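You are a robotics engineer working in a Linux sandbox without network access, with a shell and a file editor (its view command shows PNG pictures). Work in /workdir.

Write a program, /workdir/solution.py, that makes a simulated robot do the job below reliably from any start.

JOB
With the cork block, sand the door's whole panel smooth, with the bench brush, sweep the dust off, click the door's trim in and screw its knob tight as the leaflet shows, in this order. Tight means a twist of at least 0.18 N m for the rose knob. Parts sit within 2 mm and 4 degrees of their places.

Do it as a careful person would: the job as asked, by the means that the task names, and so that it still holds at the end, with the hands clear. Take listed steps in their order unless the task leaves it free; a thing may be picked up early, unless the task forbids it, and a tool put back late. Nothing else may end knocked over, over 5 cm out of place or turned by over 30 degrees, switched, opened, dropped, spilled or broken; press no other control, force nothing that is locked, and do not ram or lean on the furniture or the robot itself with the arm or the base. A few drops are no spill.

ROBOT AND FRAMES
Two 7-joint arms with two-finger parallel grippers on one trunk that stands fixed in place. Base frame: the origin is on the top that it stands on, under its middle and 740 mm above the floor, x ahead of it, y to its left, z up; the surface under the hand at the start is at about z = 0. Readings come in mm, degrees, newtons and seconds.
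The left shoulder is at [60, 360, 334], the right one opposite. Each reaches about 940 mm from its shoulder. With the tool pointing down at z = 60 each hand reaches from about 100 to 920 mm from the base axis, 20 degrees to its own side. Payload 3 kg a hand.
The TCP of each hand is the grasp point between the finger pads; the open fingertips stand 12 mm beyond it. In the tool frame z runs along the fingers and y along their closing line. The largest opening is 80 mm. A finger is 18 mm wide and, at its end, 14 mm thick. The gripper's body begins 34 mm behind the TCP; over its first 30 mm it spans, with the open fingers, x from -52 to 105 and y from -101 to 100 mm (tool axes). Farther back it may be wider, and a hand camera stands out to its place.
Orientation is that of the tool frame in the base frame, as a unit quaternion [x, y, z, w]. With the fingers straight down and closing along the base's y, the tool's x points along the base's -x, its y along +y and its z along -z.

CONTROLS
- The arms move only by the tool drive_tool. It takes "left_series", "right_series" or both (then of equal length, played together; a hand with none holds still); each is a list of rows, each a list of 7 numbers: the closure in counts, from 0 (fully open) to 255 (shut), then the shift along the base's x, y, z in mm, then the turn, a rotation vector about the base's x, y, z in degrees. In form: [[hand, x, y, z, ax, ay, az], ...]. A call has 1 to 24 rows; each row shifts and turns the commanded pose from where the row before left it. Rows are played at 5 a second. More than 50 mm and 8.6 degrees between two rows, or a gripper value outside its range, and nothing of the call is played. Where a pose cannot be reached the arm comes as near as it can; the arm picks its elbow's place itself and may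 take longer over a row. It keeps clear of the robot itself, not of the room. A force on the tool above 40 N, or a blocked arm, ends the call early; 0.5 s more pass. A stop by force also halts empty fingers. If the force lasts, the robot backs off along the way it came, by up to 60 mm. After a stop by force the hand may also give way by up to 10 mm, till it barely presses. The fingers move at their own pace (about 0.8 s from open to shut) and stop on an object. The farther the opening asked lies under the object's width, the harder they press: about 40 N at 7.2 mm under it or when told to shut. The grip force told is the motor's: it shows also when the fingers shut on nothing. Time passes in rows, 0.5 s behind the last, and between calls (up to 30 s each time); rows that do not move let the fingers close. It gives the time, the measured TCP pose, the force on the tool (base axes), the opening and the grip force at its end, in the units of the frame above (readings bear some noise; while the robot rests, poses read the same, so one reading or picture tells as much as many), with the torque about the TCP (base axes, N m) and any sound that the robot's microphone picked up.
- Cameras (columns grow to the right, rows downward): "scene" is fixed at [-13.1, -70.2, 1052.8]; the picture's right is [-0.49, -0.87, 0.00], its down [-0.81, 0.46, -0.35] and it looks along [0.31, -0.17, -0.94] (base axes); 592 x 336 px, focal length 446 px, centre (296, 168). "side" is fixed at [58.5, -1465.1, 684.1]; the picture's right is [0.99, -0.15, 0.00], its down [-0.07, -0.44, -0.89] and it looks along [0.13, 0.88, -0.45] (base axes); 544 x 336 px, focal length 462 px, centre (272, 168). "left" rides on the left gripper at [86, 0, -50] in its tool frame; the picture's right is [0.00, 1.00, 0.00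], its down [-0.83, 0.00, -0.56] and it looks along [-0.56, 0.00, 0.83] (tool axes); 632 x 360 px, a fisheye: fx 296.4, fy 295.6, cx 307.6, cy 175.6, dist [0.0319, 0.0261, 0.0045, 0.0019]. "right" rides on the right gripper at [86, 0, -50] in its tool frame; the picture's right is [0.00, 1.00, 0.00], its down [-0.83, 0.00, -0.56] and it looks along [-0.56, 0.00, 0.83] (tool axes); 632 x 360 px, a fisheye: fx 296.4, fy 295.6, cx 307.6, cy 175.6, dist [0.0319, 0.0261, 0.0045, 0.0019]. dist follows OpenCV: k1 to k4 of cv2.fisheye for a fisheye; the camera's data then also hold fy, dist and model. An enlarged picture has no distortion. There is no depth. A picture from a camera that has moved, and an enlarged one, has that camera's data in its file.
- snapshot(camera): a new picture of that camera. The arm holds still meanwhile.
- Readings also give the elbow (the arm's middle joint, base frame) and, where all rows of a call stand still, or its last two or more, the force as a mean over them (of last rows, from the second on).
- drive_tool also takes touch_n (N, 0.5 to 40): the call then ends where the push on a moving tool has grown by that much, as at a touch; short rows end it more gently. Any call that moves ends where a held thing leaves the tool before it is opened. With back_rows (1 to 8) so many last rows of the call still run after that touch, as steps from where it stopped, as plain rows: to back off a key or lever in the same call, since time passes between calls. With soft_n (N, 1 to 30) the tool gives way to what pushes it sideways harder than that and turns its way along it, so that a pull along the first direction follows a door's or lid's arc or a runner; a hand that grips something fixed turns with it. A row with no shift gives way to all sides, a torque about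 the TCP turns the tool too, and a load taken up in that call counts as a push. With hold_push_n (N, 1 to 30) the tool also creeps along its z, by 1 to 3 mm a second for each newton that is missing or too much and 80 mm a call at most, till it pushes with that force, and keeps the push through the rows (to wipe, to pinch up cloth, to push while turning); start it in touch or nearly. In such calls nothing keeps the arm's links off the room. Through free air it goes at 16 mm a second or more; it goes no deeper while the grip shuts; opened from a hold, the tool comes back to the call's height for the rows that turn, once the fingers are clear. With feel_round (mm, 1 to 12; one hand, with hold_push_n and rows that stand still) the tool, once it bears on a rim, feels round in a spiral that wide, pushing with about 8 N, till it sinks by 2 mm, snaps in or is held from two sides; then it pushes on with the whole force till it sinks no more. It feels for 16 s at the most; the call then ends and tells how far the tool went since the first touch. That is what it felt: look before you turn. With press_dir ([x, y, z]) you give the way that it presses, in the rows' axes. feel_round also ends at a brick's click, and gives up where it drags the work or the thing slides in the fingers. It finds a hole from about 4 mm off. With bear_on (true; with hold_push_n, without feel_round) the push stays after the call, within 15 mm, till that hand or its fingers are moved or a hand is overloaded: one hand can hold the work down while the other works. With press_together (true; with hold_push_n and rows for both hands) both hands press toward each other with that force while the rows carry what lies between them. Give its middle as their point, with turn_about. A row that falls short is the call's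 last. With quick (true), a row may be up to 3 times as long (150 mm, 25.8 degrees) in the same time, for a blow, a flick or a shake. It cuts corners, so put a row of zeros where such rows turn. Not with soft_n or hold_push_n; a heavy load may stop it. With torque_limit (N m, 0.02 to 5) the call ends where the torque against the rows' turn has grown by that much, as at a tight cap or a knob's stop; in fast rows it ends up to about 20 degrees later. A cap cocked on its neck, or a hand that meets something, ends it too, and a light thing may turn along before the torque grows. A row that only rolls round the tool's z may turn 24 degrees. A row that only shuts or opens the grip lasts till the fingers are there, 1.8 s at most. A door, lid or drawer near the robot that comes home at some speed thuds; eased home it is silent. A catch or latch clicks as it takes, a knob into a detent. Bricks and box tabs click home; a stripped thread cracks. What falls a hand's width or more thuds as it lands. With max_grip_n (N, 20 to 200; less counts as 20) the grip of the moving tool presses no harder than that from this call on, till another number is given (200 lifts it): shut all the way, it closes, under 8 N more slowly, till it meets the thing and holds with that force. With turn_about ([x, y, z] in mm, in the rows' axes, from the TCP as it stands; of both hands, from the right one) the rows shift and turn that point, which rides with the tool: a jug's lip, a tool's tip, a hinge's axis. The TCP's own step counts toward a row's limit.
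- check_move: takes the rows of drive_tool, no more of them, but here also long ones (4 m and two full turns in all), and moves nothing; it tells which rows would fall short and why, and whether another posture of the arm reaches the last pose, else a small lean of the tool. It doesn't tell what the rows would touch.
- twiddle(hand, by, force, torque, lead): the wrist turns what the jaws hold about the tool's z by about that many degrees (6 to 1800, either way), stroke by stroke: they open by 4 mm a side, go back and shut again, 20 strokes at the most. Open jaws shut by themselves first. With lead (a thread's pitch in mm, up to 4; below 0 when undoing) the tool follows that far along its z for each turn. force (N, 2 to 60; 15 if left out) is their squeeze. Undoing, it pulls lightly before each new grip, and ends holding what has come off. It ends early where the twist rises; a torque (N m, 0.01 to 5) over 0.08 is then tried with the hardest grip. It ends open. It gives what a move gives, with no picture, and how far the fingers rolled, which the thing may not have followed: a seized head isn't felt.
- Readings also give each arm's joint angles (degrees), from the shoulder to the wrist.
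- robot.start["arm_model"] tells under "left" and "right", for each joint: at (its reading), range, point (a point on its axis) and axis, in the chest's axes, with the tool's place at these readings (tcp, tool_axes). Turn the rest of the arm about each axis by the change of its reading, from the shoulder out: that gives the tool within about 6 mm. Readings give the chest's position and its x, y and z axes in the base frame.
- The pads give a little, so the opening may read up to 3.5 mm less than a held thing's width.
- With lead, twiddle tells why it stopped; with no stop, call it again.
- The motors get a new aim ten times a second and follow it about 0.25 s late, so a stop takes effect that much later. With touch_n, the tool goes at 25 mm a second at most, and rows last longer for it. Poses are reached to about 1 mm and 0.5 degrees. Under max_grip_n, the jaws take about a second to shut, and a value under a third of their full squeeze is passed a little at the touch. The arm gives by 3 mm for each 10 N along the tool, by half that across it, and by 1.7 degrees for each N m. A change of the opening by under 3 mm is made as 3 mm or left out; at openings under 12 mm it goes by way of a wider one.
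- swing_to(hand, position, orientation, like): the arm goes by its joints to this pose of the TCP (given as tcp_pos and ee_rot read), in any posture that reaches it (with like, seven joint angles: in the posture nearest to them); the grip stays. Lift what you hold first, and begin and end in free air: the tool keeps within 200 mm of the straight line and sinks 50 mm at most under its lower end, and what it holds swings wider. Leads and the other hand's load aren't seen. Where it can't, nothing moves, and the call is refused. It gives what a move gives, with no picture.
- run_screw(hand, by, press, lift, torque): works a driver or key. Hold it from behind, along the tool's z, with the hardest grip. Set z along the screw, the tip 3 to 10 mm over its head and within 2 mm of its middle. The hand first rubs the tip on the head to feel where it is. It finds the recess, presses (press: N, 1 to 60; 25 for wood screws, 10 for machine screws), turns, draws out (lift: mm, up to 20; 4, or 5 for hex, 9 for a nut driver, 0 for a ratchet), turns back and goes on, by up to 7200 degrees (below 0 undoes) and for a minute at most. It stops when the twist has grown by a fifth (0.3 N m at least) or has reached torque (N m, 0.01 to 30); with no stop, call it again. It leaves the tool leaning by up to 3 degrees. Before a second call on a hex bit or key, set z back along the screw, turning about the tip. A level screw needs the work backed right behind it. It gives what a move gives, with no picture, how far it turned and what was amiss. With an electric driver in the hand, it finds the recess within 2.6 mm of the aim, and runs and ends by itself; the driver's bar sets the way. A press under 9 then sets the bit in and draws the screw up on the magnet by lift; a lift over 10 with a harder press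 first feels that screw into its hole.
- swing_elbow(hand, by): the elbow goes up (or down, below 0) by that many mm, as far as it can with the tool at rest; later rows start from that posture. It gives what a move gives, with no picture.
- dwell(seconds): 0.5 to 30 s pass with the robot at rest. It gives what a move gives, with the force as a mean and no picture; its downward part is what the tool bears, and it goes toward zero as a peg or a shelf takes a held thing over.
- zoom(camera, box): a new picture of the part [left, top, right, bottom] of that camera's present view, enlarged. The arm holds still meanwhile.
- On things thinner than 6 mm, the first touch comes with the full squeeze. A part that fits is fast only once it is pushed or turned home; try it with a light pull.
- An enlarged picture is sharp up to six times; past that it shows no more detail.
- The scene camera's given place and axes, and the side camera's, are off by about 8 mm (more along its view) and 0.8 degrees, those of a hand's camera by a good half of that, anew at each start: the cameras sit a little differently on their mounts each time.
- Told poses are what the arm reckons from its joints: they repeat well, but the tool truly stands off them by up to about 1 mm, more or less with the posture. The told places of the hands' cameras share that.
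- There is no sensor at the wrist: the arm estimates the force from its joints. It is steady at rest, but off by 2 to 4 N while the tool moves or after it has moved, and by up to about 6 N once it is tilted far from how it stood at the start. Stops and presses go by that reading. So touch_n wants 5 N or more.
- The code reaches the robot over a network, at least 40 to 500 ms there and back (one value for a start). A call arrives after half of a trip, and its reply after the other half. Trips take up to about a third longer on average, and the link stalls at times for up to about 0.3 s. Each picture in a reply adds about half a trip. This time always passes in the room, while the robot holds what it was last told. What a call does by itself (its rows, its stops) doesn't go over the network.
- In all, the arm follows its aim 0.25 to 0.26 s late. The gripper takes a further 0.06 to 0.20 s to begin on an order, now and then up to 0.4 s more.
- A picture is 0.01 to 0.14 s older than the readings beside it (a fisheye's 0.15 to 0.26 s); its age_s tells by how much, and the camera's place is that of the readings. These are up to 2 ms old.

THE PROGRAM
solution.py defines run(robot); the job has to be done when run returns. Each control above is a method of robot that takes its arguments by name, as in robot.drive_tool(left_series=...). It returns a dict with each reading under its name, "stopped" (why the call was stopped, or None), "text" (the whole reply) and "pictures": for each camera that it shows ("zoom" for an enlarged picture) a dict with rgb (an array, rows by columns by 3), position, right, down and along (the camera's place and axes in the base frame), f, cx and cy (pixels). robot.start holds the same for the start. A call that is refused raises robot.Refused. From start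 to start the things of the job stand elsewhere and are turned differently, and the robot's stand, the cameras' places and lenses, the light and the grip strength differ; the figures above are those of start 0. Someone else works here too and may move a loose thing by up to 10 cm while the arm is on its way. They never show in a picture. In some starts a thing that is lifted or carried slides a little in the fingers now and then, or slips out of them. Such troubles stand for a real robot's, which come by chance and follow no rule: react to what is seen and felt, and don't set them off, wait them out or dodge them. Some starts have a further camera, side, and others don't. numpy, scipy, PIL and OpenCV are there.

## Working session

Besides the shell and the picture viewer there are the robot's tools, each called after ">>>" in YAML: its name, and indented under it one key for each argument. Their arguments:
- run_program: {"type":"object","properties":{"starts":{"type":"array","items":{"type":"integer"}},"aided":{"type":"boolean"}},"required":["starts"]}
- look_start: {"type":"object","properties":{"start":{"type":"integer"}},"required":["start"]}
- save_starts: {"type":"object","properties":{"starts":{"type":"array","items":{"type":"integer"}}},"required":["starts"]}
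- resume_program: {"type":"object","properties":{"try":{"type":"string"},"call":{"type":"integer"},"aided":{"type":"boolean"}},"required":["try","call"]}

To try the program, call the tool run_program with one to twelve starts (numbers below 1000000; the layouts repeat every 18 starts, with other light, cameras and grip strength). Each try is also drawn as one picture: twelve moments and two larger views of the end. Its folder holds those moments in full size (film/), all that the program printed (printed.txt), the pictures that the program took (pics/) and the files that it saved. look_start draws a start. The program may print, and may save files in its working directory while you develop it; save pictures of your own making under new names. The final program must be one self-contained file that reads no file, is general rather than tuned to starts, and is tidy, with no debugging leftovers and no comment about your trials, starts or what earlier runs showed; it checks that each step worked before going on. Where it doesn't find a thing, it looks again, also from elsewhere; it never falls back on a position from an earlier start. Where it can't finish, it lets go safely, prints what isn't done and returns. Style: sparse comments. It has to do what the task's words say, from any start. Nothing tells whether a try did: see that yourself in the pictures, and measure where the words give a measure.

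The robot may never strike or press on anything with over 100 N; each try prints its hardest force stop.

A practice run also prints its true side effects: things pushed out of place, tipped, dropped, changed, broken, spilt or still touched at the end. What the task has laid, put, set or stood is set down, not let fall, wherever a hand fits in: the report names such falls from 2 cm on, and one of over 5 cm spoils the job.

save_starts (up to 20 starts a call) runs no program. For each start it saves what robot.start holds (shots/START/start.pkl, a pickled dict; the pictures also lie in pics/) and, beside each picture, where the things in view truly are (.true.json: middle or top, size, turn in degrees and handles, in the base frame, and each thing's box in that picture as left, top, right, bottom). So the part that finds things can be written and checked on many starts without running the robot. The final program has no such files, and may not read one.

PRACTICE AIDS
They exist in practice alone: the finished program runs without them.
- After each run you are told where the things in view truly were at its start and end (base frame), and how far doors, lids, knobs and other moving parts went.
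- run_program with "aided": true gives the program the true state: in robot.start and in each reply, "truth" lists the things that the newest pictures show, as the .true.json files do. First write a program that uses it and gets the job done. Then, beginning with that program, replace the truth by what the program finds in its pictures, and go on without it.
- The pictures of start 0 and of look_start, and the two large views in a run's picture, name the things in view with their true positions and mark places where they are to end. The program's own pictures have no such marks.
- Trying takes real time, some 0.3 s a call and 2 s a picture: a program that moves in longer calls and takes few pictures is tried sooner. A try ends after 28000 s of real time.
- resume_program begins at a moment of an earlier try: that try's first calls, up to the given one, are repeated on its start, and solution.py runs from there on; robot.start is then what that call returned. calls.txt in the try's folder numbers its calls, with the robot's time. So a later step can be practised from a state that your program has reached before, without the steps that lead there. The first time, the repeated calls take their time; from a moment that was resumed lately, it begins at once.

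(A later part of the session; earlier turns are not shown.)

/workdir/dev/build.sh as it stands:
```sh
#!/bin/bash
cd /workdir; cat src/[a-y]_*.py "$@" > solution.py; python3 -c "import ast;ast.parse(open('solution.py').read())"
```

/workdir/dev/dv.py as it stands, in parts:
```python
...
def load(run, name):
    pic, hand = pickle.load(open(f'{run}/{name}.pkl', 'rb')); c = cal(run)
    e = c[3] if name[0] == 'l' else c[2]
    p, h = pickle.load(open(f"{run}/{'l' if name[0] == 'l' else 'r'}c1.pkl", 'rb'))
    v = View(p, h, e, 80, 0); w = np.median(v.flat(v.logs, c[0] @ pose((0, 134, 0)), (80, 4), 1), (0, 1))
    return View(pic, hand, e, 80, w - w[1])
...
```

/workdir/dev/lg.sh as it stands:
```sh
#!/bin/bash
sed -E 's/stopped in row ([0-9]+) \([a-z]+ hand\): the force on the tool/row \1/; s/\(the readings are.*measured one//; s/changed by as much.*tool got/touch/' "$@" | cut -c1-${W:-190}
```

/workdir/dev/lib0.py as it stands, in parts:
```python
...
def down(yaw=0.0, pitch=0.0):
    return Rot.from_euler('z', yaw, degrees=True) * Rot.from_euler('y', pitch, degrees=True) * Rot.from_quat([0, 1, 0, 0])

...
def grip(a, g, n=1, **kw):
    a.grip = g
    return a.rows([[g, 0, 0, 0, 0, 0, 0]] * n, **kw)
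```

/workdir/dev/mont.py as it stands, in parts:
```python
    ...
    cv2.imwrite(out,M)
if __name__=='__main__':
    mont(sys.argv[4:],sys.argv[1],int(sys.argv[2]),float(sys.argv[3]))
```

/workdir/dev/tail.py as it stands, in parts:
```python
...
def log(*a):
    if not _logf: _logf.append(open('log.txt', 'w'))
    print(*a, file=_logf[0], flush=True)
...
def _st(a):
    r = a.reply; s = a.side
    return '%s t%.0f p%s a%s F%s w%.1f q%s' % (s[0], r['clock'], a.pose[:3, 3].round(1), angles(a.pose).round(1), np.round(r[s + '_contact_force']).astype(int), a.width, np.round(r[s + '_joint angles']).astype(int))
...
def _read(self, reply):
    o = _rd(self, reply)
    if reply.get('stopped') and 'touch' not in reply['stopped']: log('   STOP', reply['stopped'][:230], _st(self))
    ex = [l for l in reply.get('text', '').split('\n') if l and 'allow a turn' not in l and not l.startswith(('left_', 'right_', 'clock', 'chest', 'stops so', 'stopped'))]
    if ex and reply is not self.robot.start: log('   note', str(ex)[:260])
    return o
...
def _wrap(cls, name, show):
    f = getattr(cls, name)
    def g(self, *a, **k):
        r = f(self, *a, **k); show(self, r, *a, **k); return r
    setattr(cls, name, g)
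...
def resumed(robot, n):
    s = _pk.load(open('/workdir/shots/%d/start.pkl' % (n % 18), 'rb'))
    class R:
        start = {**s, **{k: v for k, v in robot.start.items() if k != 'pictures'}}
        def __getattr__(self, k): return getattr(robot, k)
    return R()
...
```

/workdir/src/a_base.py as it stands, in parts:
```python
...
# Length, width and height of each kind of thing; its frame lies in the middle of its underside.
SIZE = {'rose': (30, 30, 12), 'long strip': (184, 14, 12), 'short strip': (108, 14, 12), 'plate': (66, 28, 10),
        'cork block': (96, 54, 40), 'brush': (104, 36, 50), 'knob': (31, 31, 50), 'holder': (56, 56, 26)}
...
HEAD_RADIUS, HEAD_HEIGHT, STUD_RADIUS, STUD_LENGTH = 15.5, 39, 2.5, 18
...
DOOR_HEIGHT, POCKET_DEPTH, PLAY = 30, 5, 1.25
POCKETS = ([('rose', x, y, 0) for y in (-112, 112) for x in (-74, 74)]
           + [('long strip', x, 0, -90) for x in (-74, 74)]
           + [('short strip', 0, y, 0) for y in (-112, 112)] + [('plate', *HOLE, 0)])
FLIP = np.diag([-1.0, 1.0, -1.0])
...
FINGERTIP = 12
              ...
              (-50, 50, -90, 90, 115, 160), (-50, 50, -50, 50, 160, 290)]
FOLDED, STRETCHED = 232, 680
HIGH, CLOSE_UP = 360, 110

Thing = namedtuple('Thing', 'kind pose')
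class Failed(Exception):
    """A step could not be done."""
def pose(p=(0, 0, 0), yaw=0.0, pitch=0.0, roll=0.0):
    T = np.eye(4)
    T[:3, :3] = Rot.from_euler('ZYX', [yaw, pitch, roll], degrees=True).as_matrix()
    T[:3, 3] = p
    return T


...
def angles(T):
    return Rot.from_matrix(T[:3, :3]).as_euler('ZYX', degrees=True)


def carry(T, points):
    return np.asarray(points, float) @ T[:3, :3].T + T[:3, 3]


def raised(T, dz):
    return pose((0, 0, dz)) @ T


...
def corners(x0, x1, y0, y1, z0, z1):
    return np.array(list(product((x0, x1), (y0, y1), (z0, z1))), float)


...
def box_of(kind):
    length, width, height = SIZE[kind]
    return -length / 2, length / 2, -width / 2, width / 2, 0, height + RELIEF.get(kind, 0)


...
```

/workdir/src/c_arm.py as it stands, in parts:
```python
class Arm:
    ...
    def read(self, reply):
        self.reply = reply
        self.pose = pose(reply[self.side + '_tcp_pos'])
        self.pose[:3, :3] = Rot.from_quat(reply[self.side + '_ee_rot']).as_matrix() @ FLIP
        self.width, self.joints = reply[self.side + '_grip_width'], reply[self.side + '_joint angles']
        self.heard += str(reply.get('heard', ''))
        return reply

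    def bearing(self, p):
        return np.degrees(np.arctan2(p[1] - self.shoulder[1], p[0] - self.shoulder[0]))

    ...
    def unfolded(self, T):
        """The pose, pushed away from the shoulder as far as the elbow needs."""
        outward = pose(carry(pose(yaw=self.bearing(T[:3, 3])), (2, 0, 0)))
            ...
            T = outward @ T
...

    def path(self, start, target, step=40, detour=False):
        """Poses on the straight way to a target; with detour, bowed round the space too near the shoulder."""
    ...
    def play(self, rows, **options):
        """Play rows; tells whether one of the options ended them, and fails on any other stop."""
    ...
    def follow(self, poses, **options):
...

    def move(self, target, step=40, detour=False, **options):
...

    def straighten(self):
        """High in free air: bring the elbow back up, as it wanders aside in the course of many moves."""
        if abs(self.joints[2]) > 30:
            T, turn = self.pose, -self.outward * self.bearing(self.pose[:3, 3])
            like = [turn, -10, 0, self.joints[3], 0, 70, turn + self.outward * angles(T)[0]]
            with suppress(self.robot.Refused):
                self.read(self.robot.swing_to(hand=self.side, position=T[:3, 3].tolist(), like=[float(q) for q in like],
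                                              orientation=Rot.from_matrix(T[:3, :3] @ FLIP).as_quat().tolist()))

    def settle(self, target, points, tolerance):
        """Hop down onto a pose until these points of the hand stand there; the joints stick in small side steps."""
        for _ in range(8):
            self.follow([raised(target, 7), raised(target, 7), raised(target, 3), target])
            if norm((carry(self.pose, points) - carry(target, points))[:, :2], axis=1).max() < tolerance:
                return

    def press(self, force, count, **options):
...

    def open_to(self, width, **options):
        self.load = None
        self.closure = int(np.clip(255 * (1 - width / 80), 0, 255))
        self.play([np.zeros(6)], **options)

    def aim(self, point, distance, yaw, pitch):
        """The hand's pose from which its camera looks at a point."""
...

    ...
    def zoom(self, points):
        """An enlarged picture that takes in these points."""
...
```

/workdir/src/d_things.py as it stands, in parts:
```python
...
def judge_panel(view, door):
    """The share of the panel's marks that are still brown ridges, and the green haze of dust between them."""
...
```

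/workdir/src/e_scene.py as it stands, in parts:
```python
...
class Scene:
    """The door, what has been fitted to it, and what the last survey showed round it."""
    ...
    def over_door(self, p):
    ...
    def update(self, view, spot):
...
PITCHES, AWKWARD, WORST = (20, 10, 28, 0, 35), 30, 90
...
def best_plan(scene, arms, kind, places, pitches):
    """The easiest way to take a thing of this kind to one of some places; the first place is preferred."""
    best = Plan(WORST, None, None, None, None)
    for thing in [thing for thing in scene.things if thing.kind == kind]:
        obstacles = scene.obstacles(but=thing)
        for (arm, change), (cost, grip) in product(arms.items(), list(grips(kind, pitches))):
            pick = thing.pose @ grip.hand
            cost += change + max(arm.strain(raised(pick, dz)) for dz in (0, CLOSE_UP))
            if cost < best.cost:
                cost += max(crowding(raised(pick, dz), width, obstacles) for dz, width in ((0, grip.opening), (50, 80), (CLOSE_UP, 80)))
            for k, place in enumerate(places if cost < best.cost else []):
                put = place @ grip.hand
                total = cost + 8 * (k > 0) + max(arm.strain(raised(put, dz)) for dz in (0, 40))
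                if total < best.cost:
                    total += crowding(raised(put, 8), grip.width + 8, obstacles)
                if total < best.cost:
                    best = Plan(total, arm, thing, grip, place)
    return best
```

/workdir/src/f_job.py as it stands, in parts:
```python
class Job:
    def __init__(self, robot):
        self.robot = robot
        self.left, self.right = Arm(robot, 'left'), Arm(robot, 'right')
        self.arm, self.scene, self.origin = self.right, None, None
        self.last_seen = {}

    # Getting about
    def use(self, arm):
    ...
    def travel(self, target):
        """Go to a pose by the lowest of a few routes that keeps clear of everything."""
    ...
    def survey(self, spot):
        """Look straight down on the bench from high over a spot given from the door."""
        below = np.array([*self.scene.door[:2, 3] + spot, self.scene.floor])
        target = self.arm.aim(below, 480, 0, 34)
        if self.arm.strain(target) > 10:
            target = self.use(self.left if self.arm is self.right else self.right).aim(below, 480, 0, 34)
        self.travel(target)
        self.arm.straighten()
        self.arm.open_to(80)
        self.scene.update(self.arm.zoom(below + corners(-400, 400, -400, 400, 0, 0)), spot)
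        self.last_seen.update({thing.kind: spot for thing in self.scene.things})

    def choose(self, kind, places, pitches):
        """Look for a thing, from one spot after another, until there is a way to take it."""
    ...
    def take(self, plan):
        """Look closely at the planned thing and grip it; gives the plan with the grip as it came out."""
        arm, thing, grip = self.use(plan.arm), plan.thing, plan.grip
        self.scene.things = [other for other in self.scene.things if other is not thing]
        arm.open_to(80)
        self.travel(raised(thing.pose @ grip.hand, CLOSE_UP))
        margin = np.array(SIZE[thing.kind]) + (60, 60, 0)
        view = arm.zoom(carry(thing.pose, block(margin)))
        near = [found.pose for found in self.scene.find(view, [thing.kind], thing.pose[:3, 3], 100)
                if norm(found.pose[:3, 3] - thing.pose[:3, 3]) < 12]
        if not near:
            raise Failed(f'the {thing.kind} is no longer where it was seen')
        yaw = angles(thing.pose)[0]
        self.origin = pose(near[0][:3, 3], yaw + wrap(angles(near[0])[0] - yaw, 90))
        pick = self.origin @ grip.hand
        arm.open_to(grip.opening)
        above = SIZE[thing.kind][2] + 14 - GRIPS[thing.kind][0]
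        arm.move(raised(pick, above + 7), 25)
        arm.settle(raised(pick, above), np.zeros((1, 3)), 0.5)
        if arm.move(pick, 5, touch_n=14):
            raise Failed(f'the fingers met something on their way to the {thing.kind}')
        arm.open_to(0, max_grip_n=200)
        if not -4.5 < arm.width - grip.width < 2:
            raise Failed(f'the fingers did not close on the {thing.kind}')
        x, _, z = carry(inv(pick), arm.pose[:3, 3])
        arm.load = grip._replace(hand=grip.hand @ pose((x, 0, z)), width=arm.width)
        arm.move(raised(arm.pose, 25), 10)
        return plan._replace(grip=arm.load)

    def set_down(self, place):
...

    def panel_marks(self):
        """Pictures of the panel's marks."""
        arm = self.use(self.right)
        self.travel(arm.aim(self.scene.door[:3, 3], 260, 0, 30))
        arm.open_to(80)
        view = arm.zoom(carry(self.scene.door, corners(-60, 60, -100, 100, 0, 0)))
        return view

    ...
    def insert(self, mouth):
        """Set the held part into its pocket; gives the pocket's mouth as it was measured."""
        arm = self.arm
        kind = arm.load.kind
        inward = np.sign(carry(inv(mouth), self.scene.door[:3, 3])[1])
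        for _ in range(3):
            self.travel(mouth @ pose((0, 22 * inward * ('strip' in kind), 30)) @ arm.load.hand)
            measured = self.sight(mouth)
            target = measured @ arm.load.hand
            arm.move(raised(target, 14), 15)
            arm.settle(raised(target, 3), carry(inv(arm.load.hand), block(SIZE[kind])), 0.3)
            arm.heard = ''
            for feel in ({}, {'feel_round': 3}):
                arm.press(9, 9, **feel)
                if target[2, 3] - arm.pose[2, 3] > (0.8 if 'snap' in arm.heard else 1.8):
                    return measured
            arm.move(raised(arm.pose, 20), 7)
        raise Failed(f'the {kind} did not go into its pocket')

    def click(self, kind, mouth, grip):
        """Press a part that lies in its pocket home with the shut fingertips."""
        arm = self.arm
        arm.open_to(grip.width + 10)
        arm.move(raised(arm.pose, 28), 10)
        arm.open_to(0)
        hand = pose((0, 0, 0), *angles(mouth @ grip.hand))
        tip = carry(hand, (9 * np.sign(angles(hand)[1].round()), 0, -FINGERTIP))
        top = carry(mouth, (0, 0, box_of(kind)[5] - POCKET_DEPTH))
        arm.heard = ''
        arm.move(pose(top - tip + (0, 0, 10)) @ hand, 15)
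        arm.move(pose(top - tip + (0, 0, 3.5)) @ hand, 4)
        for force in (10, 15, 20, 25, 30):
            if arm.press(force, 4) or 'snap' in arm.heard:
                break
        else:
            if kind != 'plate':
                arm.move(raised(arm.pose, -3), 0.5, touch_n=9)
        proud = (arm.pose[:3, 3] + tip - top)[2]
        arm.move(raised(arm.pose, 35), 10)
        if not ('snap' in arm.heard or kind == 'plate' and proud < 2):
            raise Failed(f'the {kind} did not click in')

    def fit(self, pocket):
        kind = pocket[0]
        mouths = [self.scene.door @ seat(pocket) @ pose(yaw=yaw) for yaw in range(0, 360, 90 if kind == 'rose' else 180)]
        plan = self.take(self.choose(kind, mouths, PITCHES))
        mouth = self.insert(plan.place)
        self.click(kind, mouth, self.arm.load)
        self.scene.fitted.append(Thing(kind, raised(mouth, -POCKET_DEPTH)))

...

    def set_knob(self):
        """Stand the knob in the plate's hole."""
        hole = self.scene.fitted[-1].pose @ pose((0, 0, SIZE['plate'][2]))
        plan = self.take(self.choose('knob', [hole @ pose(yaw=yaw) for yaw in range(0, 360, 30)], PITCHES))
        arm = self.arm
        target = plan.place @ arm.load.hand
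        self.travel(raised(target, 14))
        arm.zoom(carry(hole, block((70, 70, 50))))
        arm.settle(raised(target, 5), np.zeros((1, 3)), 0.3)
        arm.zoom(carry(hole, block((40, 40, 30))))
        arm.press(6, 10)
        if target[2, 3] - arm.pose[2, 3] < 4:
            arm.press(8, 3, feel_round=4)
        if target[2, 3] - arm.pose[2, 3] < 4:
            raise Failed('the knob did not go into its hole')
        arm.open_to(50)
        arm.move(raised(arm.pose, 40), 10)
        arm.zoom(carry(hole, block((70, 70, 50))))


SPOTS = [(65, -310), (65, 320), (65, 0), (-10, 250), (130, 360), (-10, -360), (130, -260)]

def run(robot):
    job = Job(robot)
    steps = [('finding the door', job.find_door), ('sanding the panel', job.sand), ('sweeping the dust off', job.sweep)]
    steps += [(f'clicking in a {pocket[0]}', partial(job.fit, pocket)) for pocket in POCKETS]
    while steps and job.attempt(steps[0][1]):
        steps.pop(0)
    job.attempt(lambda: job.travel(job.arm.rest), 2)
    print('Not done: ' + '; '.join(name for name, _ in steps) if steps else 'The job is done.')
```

```bash
cd /workdir; python3 - <<'E'
s=open('src/c_arm.py').read()
a=s.index("    def straighten(self"); b=s.index("    def settle(self")
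s=s[:a]+'''    def swing(self, T, swivel):
        """High in free air: go to a pose with the elbow up (0) or swung inward (1)."""
        turn = -self.outward * self.bearing(T[:3, 3])
        like = np.array([turn, -10, 0, 140, 0, 70, turn + self.outward * angles(T)[0]]) + swivel * ELBOW_INWARD
        self.read(self.robot.swing_to(hand=self.side, position=T[:3, 3].tolist(), like=like.tolist(),
                                      orientation=Rot.from_matrix(T[:3, :3] @ FLIP).as_quat().tolist()))

    def roll(self, by, **options):
        count = int(abs(by) / 24) + 1
        return self.play([(0, 0, 0, 0, 0, by / count)] * count, **options)

'''+s[b:]
s=s.replace('''    def open_to(self''','''    def sink(self, target, depth, enough):
        """Lower the held thing into an opening, feeling round for it if need be; tells whether it went in."""
        self.move(raised(target, -depth), 0.7, touch_n=9)
        for radius in (3, 6):
            if target[2, 3] - self.pose[2, 3] < enough:
                self.press(9, 3, feel_round=radius)
        return target[2, 3] - self.pose[2, 3] >= enough

    def open_to(self''')
open('src/c_arm.py','w').write(s)
s=open('src/a_base.py').read()
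s=s.replace("FOLDED, STRETCHED = 232, 680\n","FOLDED, STRETCHED = 232, 680\nELBOW_INWARD = np.array([108, 80, -85, 20, 90, 0, -55])\n")
s=s.replace("'plate': (66, 28, 10)","'plate': (66, 28, 10)")
open('src/a_base.py','w').write(s)

s=open('src/f_job.py').read()
s=s.replace("""        self.arm.straighten()
""","""        if abs(self.arm.joints[2]) > 30:
            with suppress(self.robot.Refused):
                self.arm.swing(target, 0)
""")
s=s.replace("        self.last_seen = {}\n","        self.last_seen, self.haze = {}, 0\n")
a=s.index("    def panel_marks(self"); b=s.index("    # Trim")
s=s[:a]+'''    def inspect_panel(self):
        arm, door = self.use(self.right), self.scene.door
        self.travel(arm.aim(door[:3, 3], 260, 0, 30))
        arm.open_to(80)
        return judge_panel(arm.zoom(carry(door, corners(-60, 60, -105, 105, 0, 0))), door)

    def rub(self, kind, force, strokes):
        """Press a tool on the panel and draw it to and fro between these points; then put it back."""
        door = self.scene.door
        plan = self.take(self.choose(kind, [door], PITCHES))
        arm = self.arm
        stops = [door @ pose((x, y, 0)) @ plan.grip.hand for x, y in [(0, 0)] + strokes]
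        self.travel(raised(stops[0], 20))
        arm.move(raised(stops[0], 10), 6)
        arm.move(raised(stops[0], -8), 1, touch_n=6)
        arm.press(force, 4)
        catches = 0
        for i in range(1, len(stops), 2):
            line = [raised(T, arm.pose[2, 3] - T[2, 3]) for T in stops[i:i + 2]]
            way = [T for a, b in zip([arm.pose] + line, line) for T in arm.path(a, b, 25)]
            catches += arm.follow(way, hold_push_n=force, press_dir=[0, 0, -1])
            if catches > 2:
                raise Failed(f'the {kind} keeps catching on something')
        arm.move(raised(arm.pose, 25), 10)
        self.set_down(self.homes[kind])

    def sand(self):
        lengthwise = [(x, y) for x in (8, -8) * 4 for y in (72, -72)]
        self.rub('cork block', 12, lengthwise + [(x, y) for y in (-70, 70) for x in (8, -8) * 4])
        ridges, self.haze = self.inspect_panel()
        if ridges > 0.06:
            raise Failed('the panel is still rough')

    def sweep(self):
        self.rub('brush', 7, [(x, y) for x in (8, -8) * 2 for y in (95, -95)])
        if self.inspect_panel()[1] > max(0.009, self.haze - 0.011):
            raise Failed('the panel is still dusty')

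'''+s[b:]
s=s.replace("self.last_seen, self.haze = {}, 0","self.last_seen, self.homes, self.haze = {}, {}, 0")
s=s.replace("""        pick = self.origin @ grip.hand
""","""        self.homes.setdefault(thing.kind, self.origin)
        pick = self.origin @ grip.hand
""")
s=s.replace("""            arm.heard = ''
            for feel in ({}, {'feel_round': 3}):
                arm.press(9, 9, **feel)
                if target[2, 3] - arm.pose[2, 3] > (0.8 if 'snap' in arm.heard else 1.8):
                    return measured
""","""            if arm.sink(target, POCKET_DEPTH + 2, 1.2):
                return measured
""")
a=s.index("        arm.heard = ''\n        arm.move(pose(top"); b=s.index("    def fit(self")
s=s[:a]+'''        arm.move(pose(top - tip + (0, 0, 10)) @ hand, 15)
        arm.move(pose(top - tip + (0, 0, 3.5)) @ hand, 4)
        if kind == 'plate':
            arm.press(12, 8)
            home = (arm.pose[:3, 3] + tip - top)[2] < 2
        else:
            for force in (10, 15, 20, 25, 30):
                if not arm.snapped():
                    arm.press(force, 4)
            if not arm.snapped():
                arm.move(raised(arm.pose, -3), 0.5, touch_n=9)
            home = arm.snapped()
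        arm.move(raised(arm.pose, 35), 10)
        if not home:
            raise Failed(f'the {kind} did not go home')

'''+s[b:]
s=s.replace("""        mouth = self.insert(plan.place)
""","""        self.arm.heard = ''
        mouth = self.insert(plan.place)
""")
a=s.index("    def set_knob(self"); b=s.index("SPOTS = [")
s=s[:a]+'''    def hole(self):
        plate = self.scene.fitted[-1]
        return pose(carry(plate.pose, (0, 0, box_of('plate')[5])))

    def set_knob(self):
        """Stand the knob's stud in the plate's hole."""
        plan = self.take(self.choose('knob', [self.hole() @ pose(yaw=yaw) for yaw in range(0, 360, 30)], PITCHES))
        arm = self.arm
        target = plan.place @ arm.load.hand
        self.travel(raised(target, 15))
        for _ in range(3):
            arm.settle(raised(target, 7), np.zeros((1, 3)), 0.3)
            if arm.sink(target, STUD_LENGTH, 4):
                break
        else:
            raise Failed('the knob did not go into its hole')
        arm.open_to(50)
        arm.move(raised(arm.pose, 50), 10)

    def screw_knob(self):
        """Run the knob down in long strokes with a light grip, tighten it, and feel that it has come down."""
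        arm, hole = self.use(self.right), self.hole()
        grasp = raised(hole, HEAD_HEIGHT - STUD_LENGTH + 4)
        arm.open_to(46)
        self.travel(arm.unfolded(raised(grasp, 220) @ pose(pitch=10)))
        # This near the shoulder the hand only points straight down with the elbow swung aside.
        arm.swing(raised(grasp, 220), 1)
        arm.move(raised(grasp, 25), 25)
        arm.settle(grasp, np.zeros((1, 3)), 0.3)
        for stroke in range(20):
            arm.roll(arm.joints[6] + 150)
            arm.open_to(0, max_grip_n=20)
            if abs(arm.width - 2 * HEAD_RADIUS) > 4:
                raise Failed('the fingers did not close on the knob')
            seated = arm.roll(-239, torque_limit=0.3)
            arm.open_to(46, max_grip_n=200)
            if seated and arm.tighten(TWIST) and arm.tighten(TWIST):
                break
        else:
            raise Failed('the knob did not come tight')
        arm.open_to(46)
        arm.roll(arm.joints[6] + 75)
        top = raised(hole, SIZE['knob'][2] - STUD_LENGTH + FINGERTIP) @ pose(yaw=angles(arm.pose)[0])
        arm.move(raised(top, 14), 10)
        arm.open_to(0)
        arm.move(raised(top, -3), 0.7, touch_n=7)
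        proud = arm.pose[2, 3] - top[2, 3]
        arm.move(raised(grasp, 220) @ pose(yaw=angles(arm.pose)[0]), 20)
        if proud > 3:
            raise Failed('the knob jammed before it was down')


'''+s[b:]
s=s.replace("""for pocket in POCKETS]
    while""","""for pocket in POCKETS]
    steps += [('setting the knob in', job.set_knob), ('screwing the knob tight', job.screw_knob)]
    while""")
s=s.replace("SPOTS = [","TWIST = 0.3\nSPOTS = [")
open('src/f_job.py','w').write(s)

s=open('src/c_arm.py').read()
s=s.replace('''    def open_to(self''','''    def snapped(self):
        return self.heard.rfind('snap') > self.heard.rfind('pop')

    def tighten(self, torque):
        reply = self.read(self.robot.twiddle(hand=self.side, by=60, force=15, torque=torque, lead=1))
        return 'torque asked for' in (reply['stopped'] or '')

    def open_to(self''')
open('src/c_arm.py','w').write(s)

s=open('src/e_scene.py').read()
s=s.replace("""    for thing in [thing for thing in scene.things if thing.kind == kind]:
""","""    things = [thing for thing in scene.things if thing.kind == kind]
    for thing in [thing for thing in things if scene.over_door(thing.pose[:3, 3])] or things:
""")
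open('src/e_scene.py','w').write(s)
E
cat >> dev/tail.py <<'E'
_wrap(Arm, 'sink', lambda a, r, T, d, e: log('    sink', r, '%.1f' % (T[2, 3] - a.pose[2, 3]), _st(a)))
_wrap(Arm, 'tighten', lambda a, r, t: log('    tighten', r, _st(a)))
_wrap(Arm, 'swing', lambda a, r, T, s: log('    swing', _st(a)))
_wrap(Job, 'inspect_panel', lambda j, r: log('  panel', np.round(r, 3) * 100))
class Counting:
    def __init__(self, robot, n=0): self._r, self._n = robot, n
    def __getattr__(self, k):
        f = getattr(self._r, k)
        if k in ('start', 'Refused'): return f
        def g(**kw):
            self._n += 1; return f(**kw)
        return g
_ji = Job.__init__
def _jinit(self, robot): _ji(self, Counting(robot))
Job.__init__ = _jinit
def state(job):
    return dict(arm=job.arm.side, arms={a.side: (a.error, a.white, a.closure) for a in (job.left, job.right)}, last_seen=job.last_seen, homes=job.homes, haze=job.haze,
                scene=job.scene and {**job.scene.__dict__, 'fitted': [tuple(t) for t in job.scene.fitted], 'things': [tuple(t) for t in job.scene.things]})
def restore(robot, n, f):
    job = Job(resumed(robot, n)); s = _pk.load(open(f, 'rb'))
    for a in (job.left, job.right): a.error, a.white, a.closure = s['arms'][a.side]
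    job.arm = getattr(job, s['arm']); job.last_seen, job.homes, job.haze = s['last_seen'], s['homes'], s['haze']
    job.scene = Scene(s['scene']['door'], [job.left.shoulder, job.right.shoulder]); job.scene.__dict__.update(s['scene'])
    job.scene.fitted = [Thing(*t) for t in job.scene.fitted]; job.scene.things = [Thing(*t) for t in job.scene.things]
    return job
_at = Job.attempt
def _attempt(self, step, *a):
    def logged():
        n = self.robot._n; log('== call', n, 't%.0f' % self.arm.reply['clock'], getattr(step, '__name__', None) or step.args)
        _pk.dump(state(self), open('state_%03d.pkl' % n, 'wb'))
        try: step()
        except Exception as e: log('TROUBLE', repr(e)[:150], _st(self.arm)); raise
    return _at(self, logged, *a)
Job.attempt = _attempt
E
sed -i "s/^if reply.get('stopped')//; s/if reply.get('stopped') and 'touch' not in reply\['stopped'\]/if reply.get('stopped') and 'as much as was asked' not in reply['stopped']/" dev/tail.py
dev/build.sh dev/tail.py
```

```text
(no output)
```

>>> run_program:
  starts: [22,27]

```text
start 22: the program ran to its end; ended at 1291 s after 626 calls; force stops 2, the hardest at 40 N; side effects: none; picture: runs/026_start22/film.png
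truly, at the start (base frame, mm): cork block middle [178.0, -587.0, 20.0], turned 28.0 degrees; rough door paint middle [335.0, -284.0, 31.0], turned -90.0 degrees; bench brush middle [225.0, -677.0, 25.0], turned -6.0 degrees; door dust middle [335.0, -284.0, 31.0], turned -90.0 degrees; leaf backplate middle [534.0, -641.0, 6.0], turned -66.0 degrees; corner rose middle [369.0, 99.0, 10.0], turned -81.0 degrees; corner rose middle [503.0, 38.0, 10.0], turned -58.0 degrees; corner rose middle [489.0, 100.0, 10.0], turned -61.0 degrees; corner rose middle [427.0, -45.0, 10.0], turned -67.0 degrees; long beading strip middle [264.0, -78.0, 8.0], turned -3.0 degrees; long beading strip middle [292.0, -15.0, 8.0], turned 8.0 degrees; short beading strip middle [264.0, 36.0, 8.0], turned -88.0 degrees; short beading strip middle [239.0, 98.0, 8.0], turned -66.0 degrees; rose knob middle [569.0, -544.0, 33.0], turned -129.0 degrees; door leaflet middle [602.0, -209.0, 133.0], turned -90.0 degrees; knob holder middle [569.0, -544.0, 13.0], turned -129.0 degrees
truly, at the end (base frame, mm): cork block middle [179.0, -589.0, 20.0], turned 27.0 degrees; rough door paint middle [335.0, -284.0, 31.0], turned -90.0 degrees; bench brush middle [226.0, -677.0, 25.0], turned -6.0 degrees; door dust middle [335.0, -284.0, 31.0], turned -90.0 degrees; leaf backplate middle [335.0, -447.0, 30.0], turned -90.0 degrees; corner rose middle [261.0, -396.0, 35.0], turned -90.0 degrees; corner rose middle [409.0, -172.0, 35.0], turned -90.0 degrees; corner rose middle [261.0, -172.0, 35.0], turned -90.0 degrees; corner rose middle [409.0, -396.0, 35.0], turned -90.0 degrees; long beading strip middle [261.0, -284.0, 33.0], turned -90.0 degrees; long beading strip middle [409.0, -284.0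, 33.0], turned 90.0 degrees; short beading strip middle [335.0, -396.0, 33.0], turned -90.0 degrees; short beading strip middle [335.0, -172.0, 33.0], turned -90.0 degrees; rose knob middle [335.0, -447.0, 43.0], turned -151.0 degrees; foam roller middle [385.0, 570.0, 50.0], turned 0.0 degrees; ribbed sleeve middle [395.0, 670.0, 48.0], turned 0.0 degrees
Trouble: the fingers did not close on the rose
Trouble: the long strip did not go home
The job is done.

start 27: the program ran to its end; ended at 490 s after 256 calls; force stops 5, the hardest at 45 N; side effects: none; picture: runs/026_start27/film.png
truly, at the start (base frame, mm): cork block middle [309.0, -590.0, 20.0], turned 17.0 degrees; rough door paint middle [335.0, -284.0, 31.0], turned -90.0 degrees; bench brush middle [161.0, -609.0, 25.0], turned 29.0 degrees; door dust middle [335.0, -284.0, 31.0], turned -90.0 degrees; leaf backplate middle [561.0, -619.0, 6.0], turned -88.0 degrees; corner rose middle [404.0, 117.0, 10.0], turned -91.0 degrees; corner rose middle [353.0, 88.0, 10.0], turned -122.0 degrees; corner rose middle [532.0, 65.0, 10.0], turned -101.0 degrees; corner rose middle [519.0, 11.0, 10.0], turned -68.0 degrees; long beading strip middle [365.0, -73.0, 8.0], turned -5.0 degrees; long beading strip middle [346.0, -13.0, 8.0], turned 4.0 degrees; short beading strip middle [259.0, 36.0, 8.0], turned -92.0 degrees; short beading strip middle [244.0, 90.0, 8.0], turned -76.0 degrees; rose knob middle [496.0, -539.0, 33.0], turned -76.0 degrees; knob holder middle [496.0, -539.0, 13.0], turned -76.0 degrees; door leaflet middle [590.0, -245.0, 133.0], turned -96.0 degrees
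truly, at the end (base frame, mm): cork block middle [310.0, -590.0, 20.0], turned 17.0 degrees; rough door paint middle [335.0, -284.0, 31.0], turned -90.0 degrees; bench brush middle [161.0, -610.0, 25.0], turned 30.0 degrees; door dust middle [335.0, -284.0, 31.0], turned -90.0 degrees; leaf backplate middle [561.0, -619.0, 6.0], turned -88.0 degrees; corner rose middle [261.0, -396.0, 35.0], turned -90.0 degrees; corner rose middle [365.0, 79.0, 10.0], turned -123.0 degrees; corner rose middle [532.0, 65.0, 10.0], turned -101.0 degrees; corner rose middle [519.0, 11.0, 10.0], turned -68.0 degrees; long beading strip middle [365.0, -73.0, 8.0], turned -5.0 degrees; long beading strip middle [346.0, -13.0, 8.0], turned 4.0 degrees; short beading strip middle [259.0, 36.0, 8.0], turned -92.0 degrees; short beading strip middle [244.0, 90.0, 8.0], turned -76.0 degrees; rose knob middle [496.0, -539.0, 33.0], turned -76.0 degrees; foam roller middle [385.0, 570.0, 50.0], turned 0.0 degrees; ribbed sleeve middle [395.0, 670.0, 48.0], turned 0.0 degrees
Trouble: the rose slipped out of the fingers
Trouble: stopped in row 5 (right hand): the force on the tool passed its limit at 44 N (the readings are from after the stop); the commanded pose is now the measured one
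Trouble: stopped in row 4 (right hand): the force on the tool passed its limit at 43 N (the readings are from after the stop); the commanded pose is now the measured one
Trouble: stopped in row 4 (right hand): the force on the tool passed its limit at 43 N (the readings are from after the stop); the commanded pose is now the measured one
Trouble: stopped in row 5 (right hand): the force on the tool passed its limit at 45 N (the readings are from after the stop); the commanded pose is now the measured one
Trouble: stopped in row 2 (right hand): the force on the tool passed its limit at 43 N (the readings are from after the stop); the commanded pose is now the measured one
Not done: clicking in a rose; clicking in a rose; clicking in a rose; clicking in a rose; clicking in a long strip; clicking in a long strip; clicking in a short strip; clicking in a short strip; clicking in a plate; setting the knob in; screwing the knob tight
```

```bash
cd /workdir; ls -l --time-style=full-iso runs/026_start2*/log.txt runs/026_start2*/001_cal* | cut -c30-; W=170 dev/lg.sh runs/026_start27/log.txt | sed -E 's/ q\[[^]]*\]//' | sed -n '1,75p'
```

```text
113 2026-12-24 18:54:22.020735504 +0000 runs/026_start22/001_calibrate.pkl
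176 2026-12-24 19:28:17.865277854 +0000 runs/026_start22/log.txt
113 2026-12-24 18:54:22.028760246 +0000 runs/026_start27/001_calibrate.pkl
356 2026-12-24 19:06:53.554777925 +0000 runs/026_start27/log.txt
== call 0 t0 g
door [ 334.72 -284.13   30.  ] [-0.05  0.07 -0.07] [ 1.53 -2.47  2.05  0.1   0.4   0.17] [-5.56 -0.6  -2.11  0.1  -0.17  0.06]
== call 33 t51 sand
plan cork block right cost 5 at [ 311. -587.   -0.] 18 grip [ 0.  0. 28.] [ 0. 20.] 72 to [ 335. -284.] -0
  took, close-up shift [-3.2 -3.1  0. ] r t78 p[ 307.9 -590.    53. ] a[16.9 20.1 -0.2] F[-2  2 -1] w52.4
    press 12  r t87 p[ 335.3 -285.5   58.2] a[-0.2 20.  -0. ] F[-4 -1 10] w52.4 
   SHORT [ 327. -214.   83.] [-0. 20. -0.] r t124 p[ 323.5 -215.1   78.3] a[-0.2 20.4 -0.3] F[-1  0 -3] w52.4
  set down r t135 p[ 307.8 -590.    88.3] a[16.8 19.9 -0.1] F[-1  0 -2] w72.4
  panel [0.3 2.2]
== call 76 t141 sweep
plan brush right cost 23 at [ 165. -611.   -0.] 28 grip [ 0.  0. 42.] [ 0. 28.] 54 to [ 335. -284.] -0
  took, close-up shift [-4.5  0.8  0. ] r t164 p[ 160.1 -609.5   66.4] a[29.8 27.8 -0.1] F[-1  3 -2] w35.6
    press 7  r t174 p[ 334.8 -284.    71.2] a[-0.3 27.9  0. ] F[-6 -1  4] w35.6 
  set down r t201 p[ 159.  -610.6  100.8] a[29.9 27.8 -0.1] F[-2  1 -2] w54.6
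  panel [ 1.4 -0.1]
== call 106 t207 (('rose', -74, -112, 0),)
plan rose right cost 6 at [404. 116.  -0.] -2 grip [ 0.  0. 19.] [ 0. 35.] 48 to [ 261. -396.] -0
  took, close-up shift [ 0.8 -0.   0. ] r t236 p[404.3 116.3  43.3] a[-0.8 35.4  0.2] F[-4  1 -2] w29.0
    sight part [ 0.32 -0.03  0.64] [-0.05  0.02 -0.01] mouth [ 0.5   0.05 -0.06] [ 0.11  0.   -0.  ]
TROUBLE Failed('the rose slipped out of the fingers') r t246 p[ 261.7 -395.    56.7] a[ 0.  35.  -0.4] F[-3 10 29] w22.0
   SHORT [ 263. -395.  130.] [ 0. 35. -0.] r t250 p[ 259.2 -396.6  118.8] a[ 0.2 35.  -0. ] F[-2  0 -1] w31.9
== call 129 t250 (('rose', -74, -112, 0),)
plan rose right cost 7 at [352.  87.  -0.] -31 grip [ 0.  0. 19.] [ 0. 35.] 48 to [ 261. -396.] -0
  took, close-up shift [1.4 0.5 0. ] r t274 p[353.2  87.7  43.6] a[-31.9  34.6   0.1] F[-1  0 -2] w29.0
    sight part [-3.49 -0.2   0.24] [-0.29  0.01  0.08] mouth [ 0.5  -0.18 -0.04] [ 0.12  0.   -0.  ]
   heard snap t282
   STOP row 5 passed its limit at 44 N  r t282 p[ 267.6 -395.9   63.9] a[ 0.7 34.9 -0.1] F[ 0 -1 -1] w29.0
   note ['heard: snap']
TROUBLE Failed('row 5 passed its limit at 44 N (the readings are from after the stop); the commanded pose is no r t282 p[ 267.6 -395.9   63.9] a[ 0.7 34.9 -0.1] F[ 0 -1 -
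  set down r t296 p[355.7  85.1  78.4] a[-32.   35.4   0. ] F[-2 -1 -2] w48.2
== call 154 t298 (('rose', -74, -112, 0),)
plan rose right cost 7 at [355.  85.  -0.] -32 grip [ 0.  0. 19.] [ 0. 35.] 48 to [ 261. -396.] -0
  took, close-up shift [1.6 0.7 0. ] r t319 p[356.9  85.8  44.3] a[-31.7  35.    0.2] F[-1  0 -1] w29.0
    sight part [-3.42  0.   -3.35] [-0.36  0.02  0.09] mouth [ 0.62  0.11 -0.04] [ 0.1  0.  -0. ]
   SHORT [ 265. -396.   56.] [ 0. 35. -0.] r t326 p[ 266.1 -395.9   64.2] a[ 0.3 35.6 -0.3] F[-8 -1 31] w29.0
   STOP row 4 passed its limit at 43 N  r t328 p[ 266.4 -395.9   63.1] a[ 0.3 34.9 -0.1] F[-2 -1  0] w29.0
TROUBLE Failed('row 4 passed its limit at 43 N (the readings are from after the stop); the commanded pose is no r t328 p[ 266.4 -395.9   63.1] a[ 0.3 34.9 -0.1] F[-2 -1  
  set down r t342 p[360.1  82.9  77.7] a[-31.3  35.3   0.3] F[-2  1 -2] w48.2
== call 179 t344 (('rose', -74, -112, 0),)
plan rose right cost 7 at [357.  81.  -0.] -31 grip [ 0.  0. 19.] [ 0. 35.] 48 to [ 261. -396.] -0
  took, close-up shift [1.4 0.7 0. ] r t365 p[357.8  81.8  44. ] a[-32.7  34.7   0. ] F[-2  2 -2] w29.0
    sight part [-0.27 -0.    0.52] [-0.05  0.15 -0.03] mouth [ 0.49  0.04 -0.01] [ 0.13  0.   -0.  ]
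   STOP row 4 passed its limit at 43 N  r t372 p[ 262.7 -396.4   63.7] a[ 0.1 35.4  0. ] F[-2  1 -1] w29.0
TROUBLE Failed('row 4 passed its limit at 43 N (the readings are from after the stop); the commanded pose is no r t372 p[ 262.7 -396.4   63.7] a[ 0.1 35.4  0. ] F[-2  1 -
  set down r t386 p[358.1  81.7  79.6] a[-32.8  34.8  -0. ] F[-2  1 -3] w48.0
== call 203 t388 (('rose', -74, -112, 0),)
plan rose right cost 7 at [357.  81.  -0.] -31 grip [ 0.  0. 19.] [ 0. 35.] 48 to [ 261. -396.] -0
  took, close-up shift [1.2 0.3 0. ] r t408 p[359.3  81.9  44. ] a[-32.5  35.    0.3] F[-3  1 -2] w29.0
    sight part [-4.13  0.06  0.84] [-0.13 -0.12  0.08] mouth [ 0.48  0.14 -0.03] [ 0.12  0.   -0.  ]
   STOP row 5 passed its limit at 45 N  r t416 p[ 267.2 -396.    62.8] a[-0.  35.2 -0.1] F[-4  0 -1] w29.0
TROUBLE Failed('row 5 passed its limit at 45 N (the readings are from after the stop); the commanded pose is no r t416 p[ 267.2 -396.    62.8] a[-0.  35.2 -0.1] F[-4  0 -
  set down r t430 p[361.6  79.7  78.1] a[-33.   34.9  -0.3] F[-4  0 -3] w48.2
== call 227 t432 (('rose', -74, -112, 0),)
plan rose right cost 7 at [360.  80.  -0.] -32 grip [ 0.  0. 19.] [ 0. 35.] 48 to [ 261. -396.] -0
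  took, close-up shift [1.1 0.9 0. ] r t456 p[362.2  80.2  44. ] a[-32.6  35.3   0.1] F[-3  0  0] w29.0
    sight part [-3.88  0.25 -1.63] [-0.18  0.02  0.07] mouth [ 0.84  0.14 -0.03] [ 0.12  0.   -0.  ]
   SHORT [ 266. -396.   54.] [ 0. 35. -0.] r t464 p[ 267.1 -396.    63.3] a[ 0.2 35.2 -0.2] F[-6  2 34] w29.0
   STOP row 2 passed its limit at 43 N  r t465 p[ 267.6 -395.9   62.8] a[ 0.3 35.2 -0.1] F[-2  1  4] w29.0
TROUBLE Failed('row 2 passed its limit at 43 N (the readings are from after the stop); the commanded pose is no r t465 p[ 267.6 -395.9   62.8] a[ 0.3 35.2 -0.1] F[-2  1  
  set down r t479 p[365.   77.1  78.5] a[-32.4  34.7   0.2] F[-2  2 -2] w48.2
== call 254 t481 <lambda>
```

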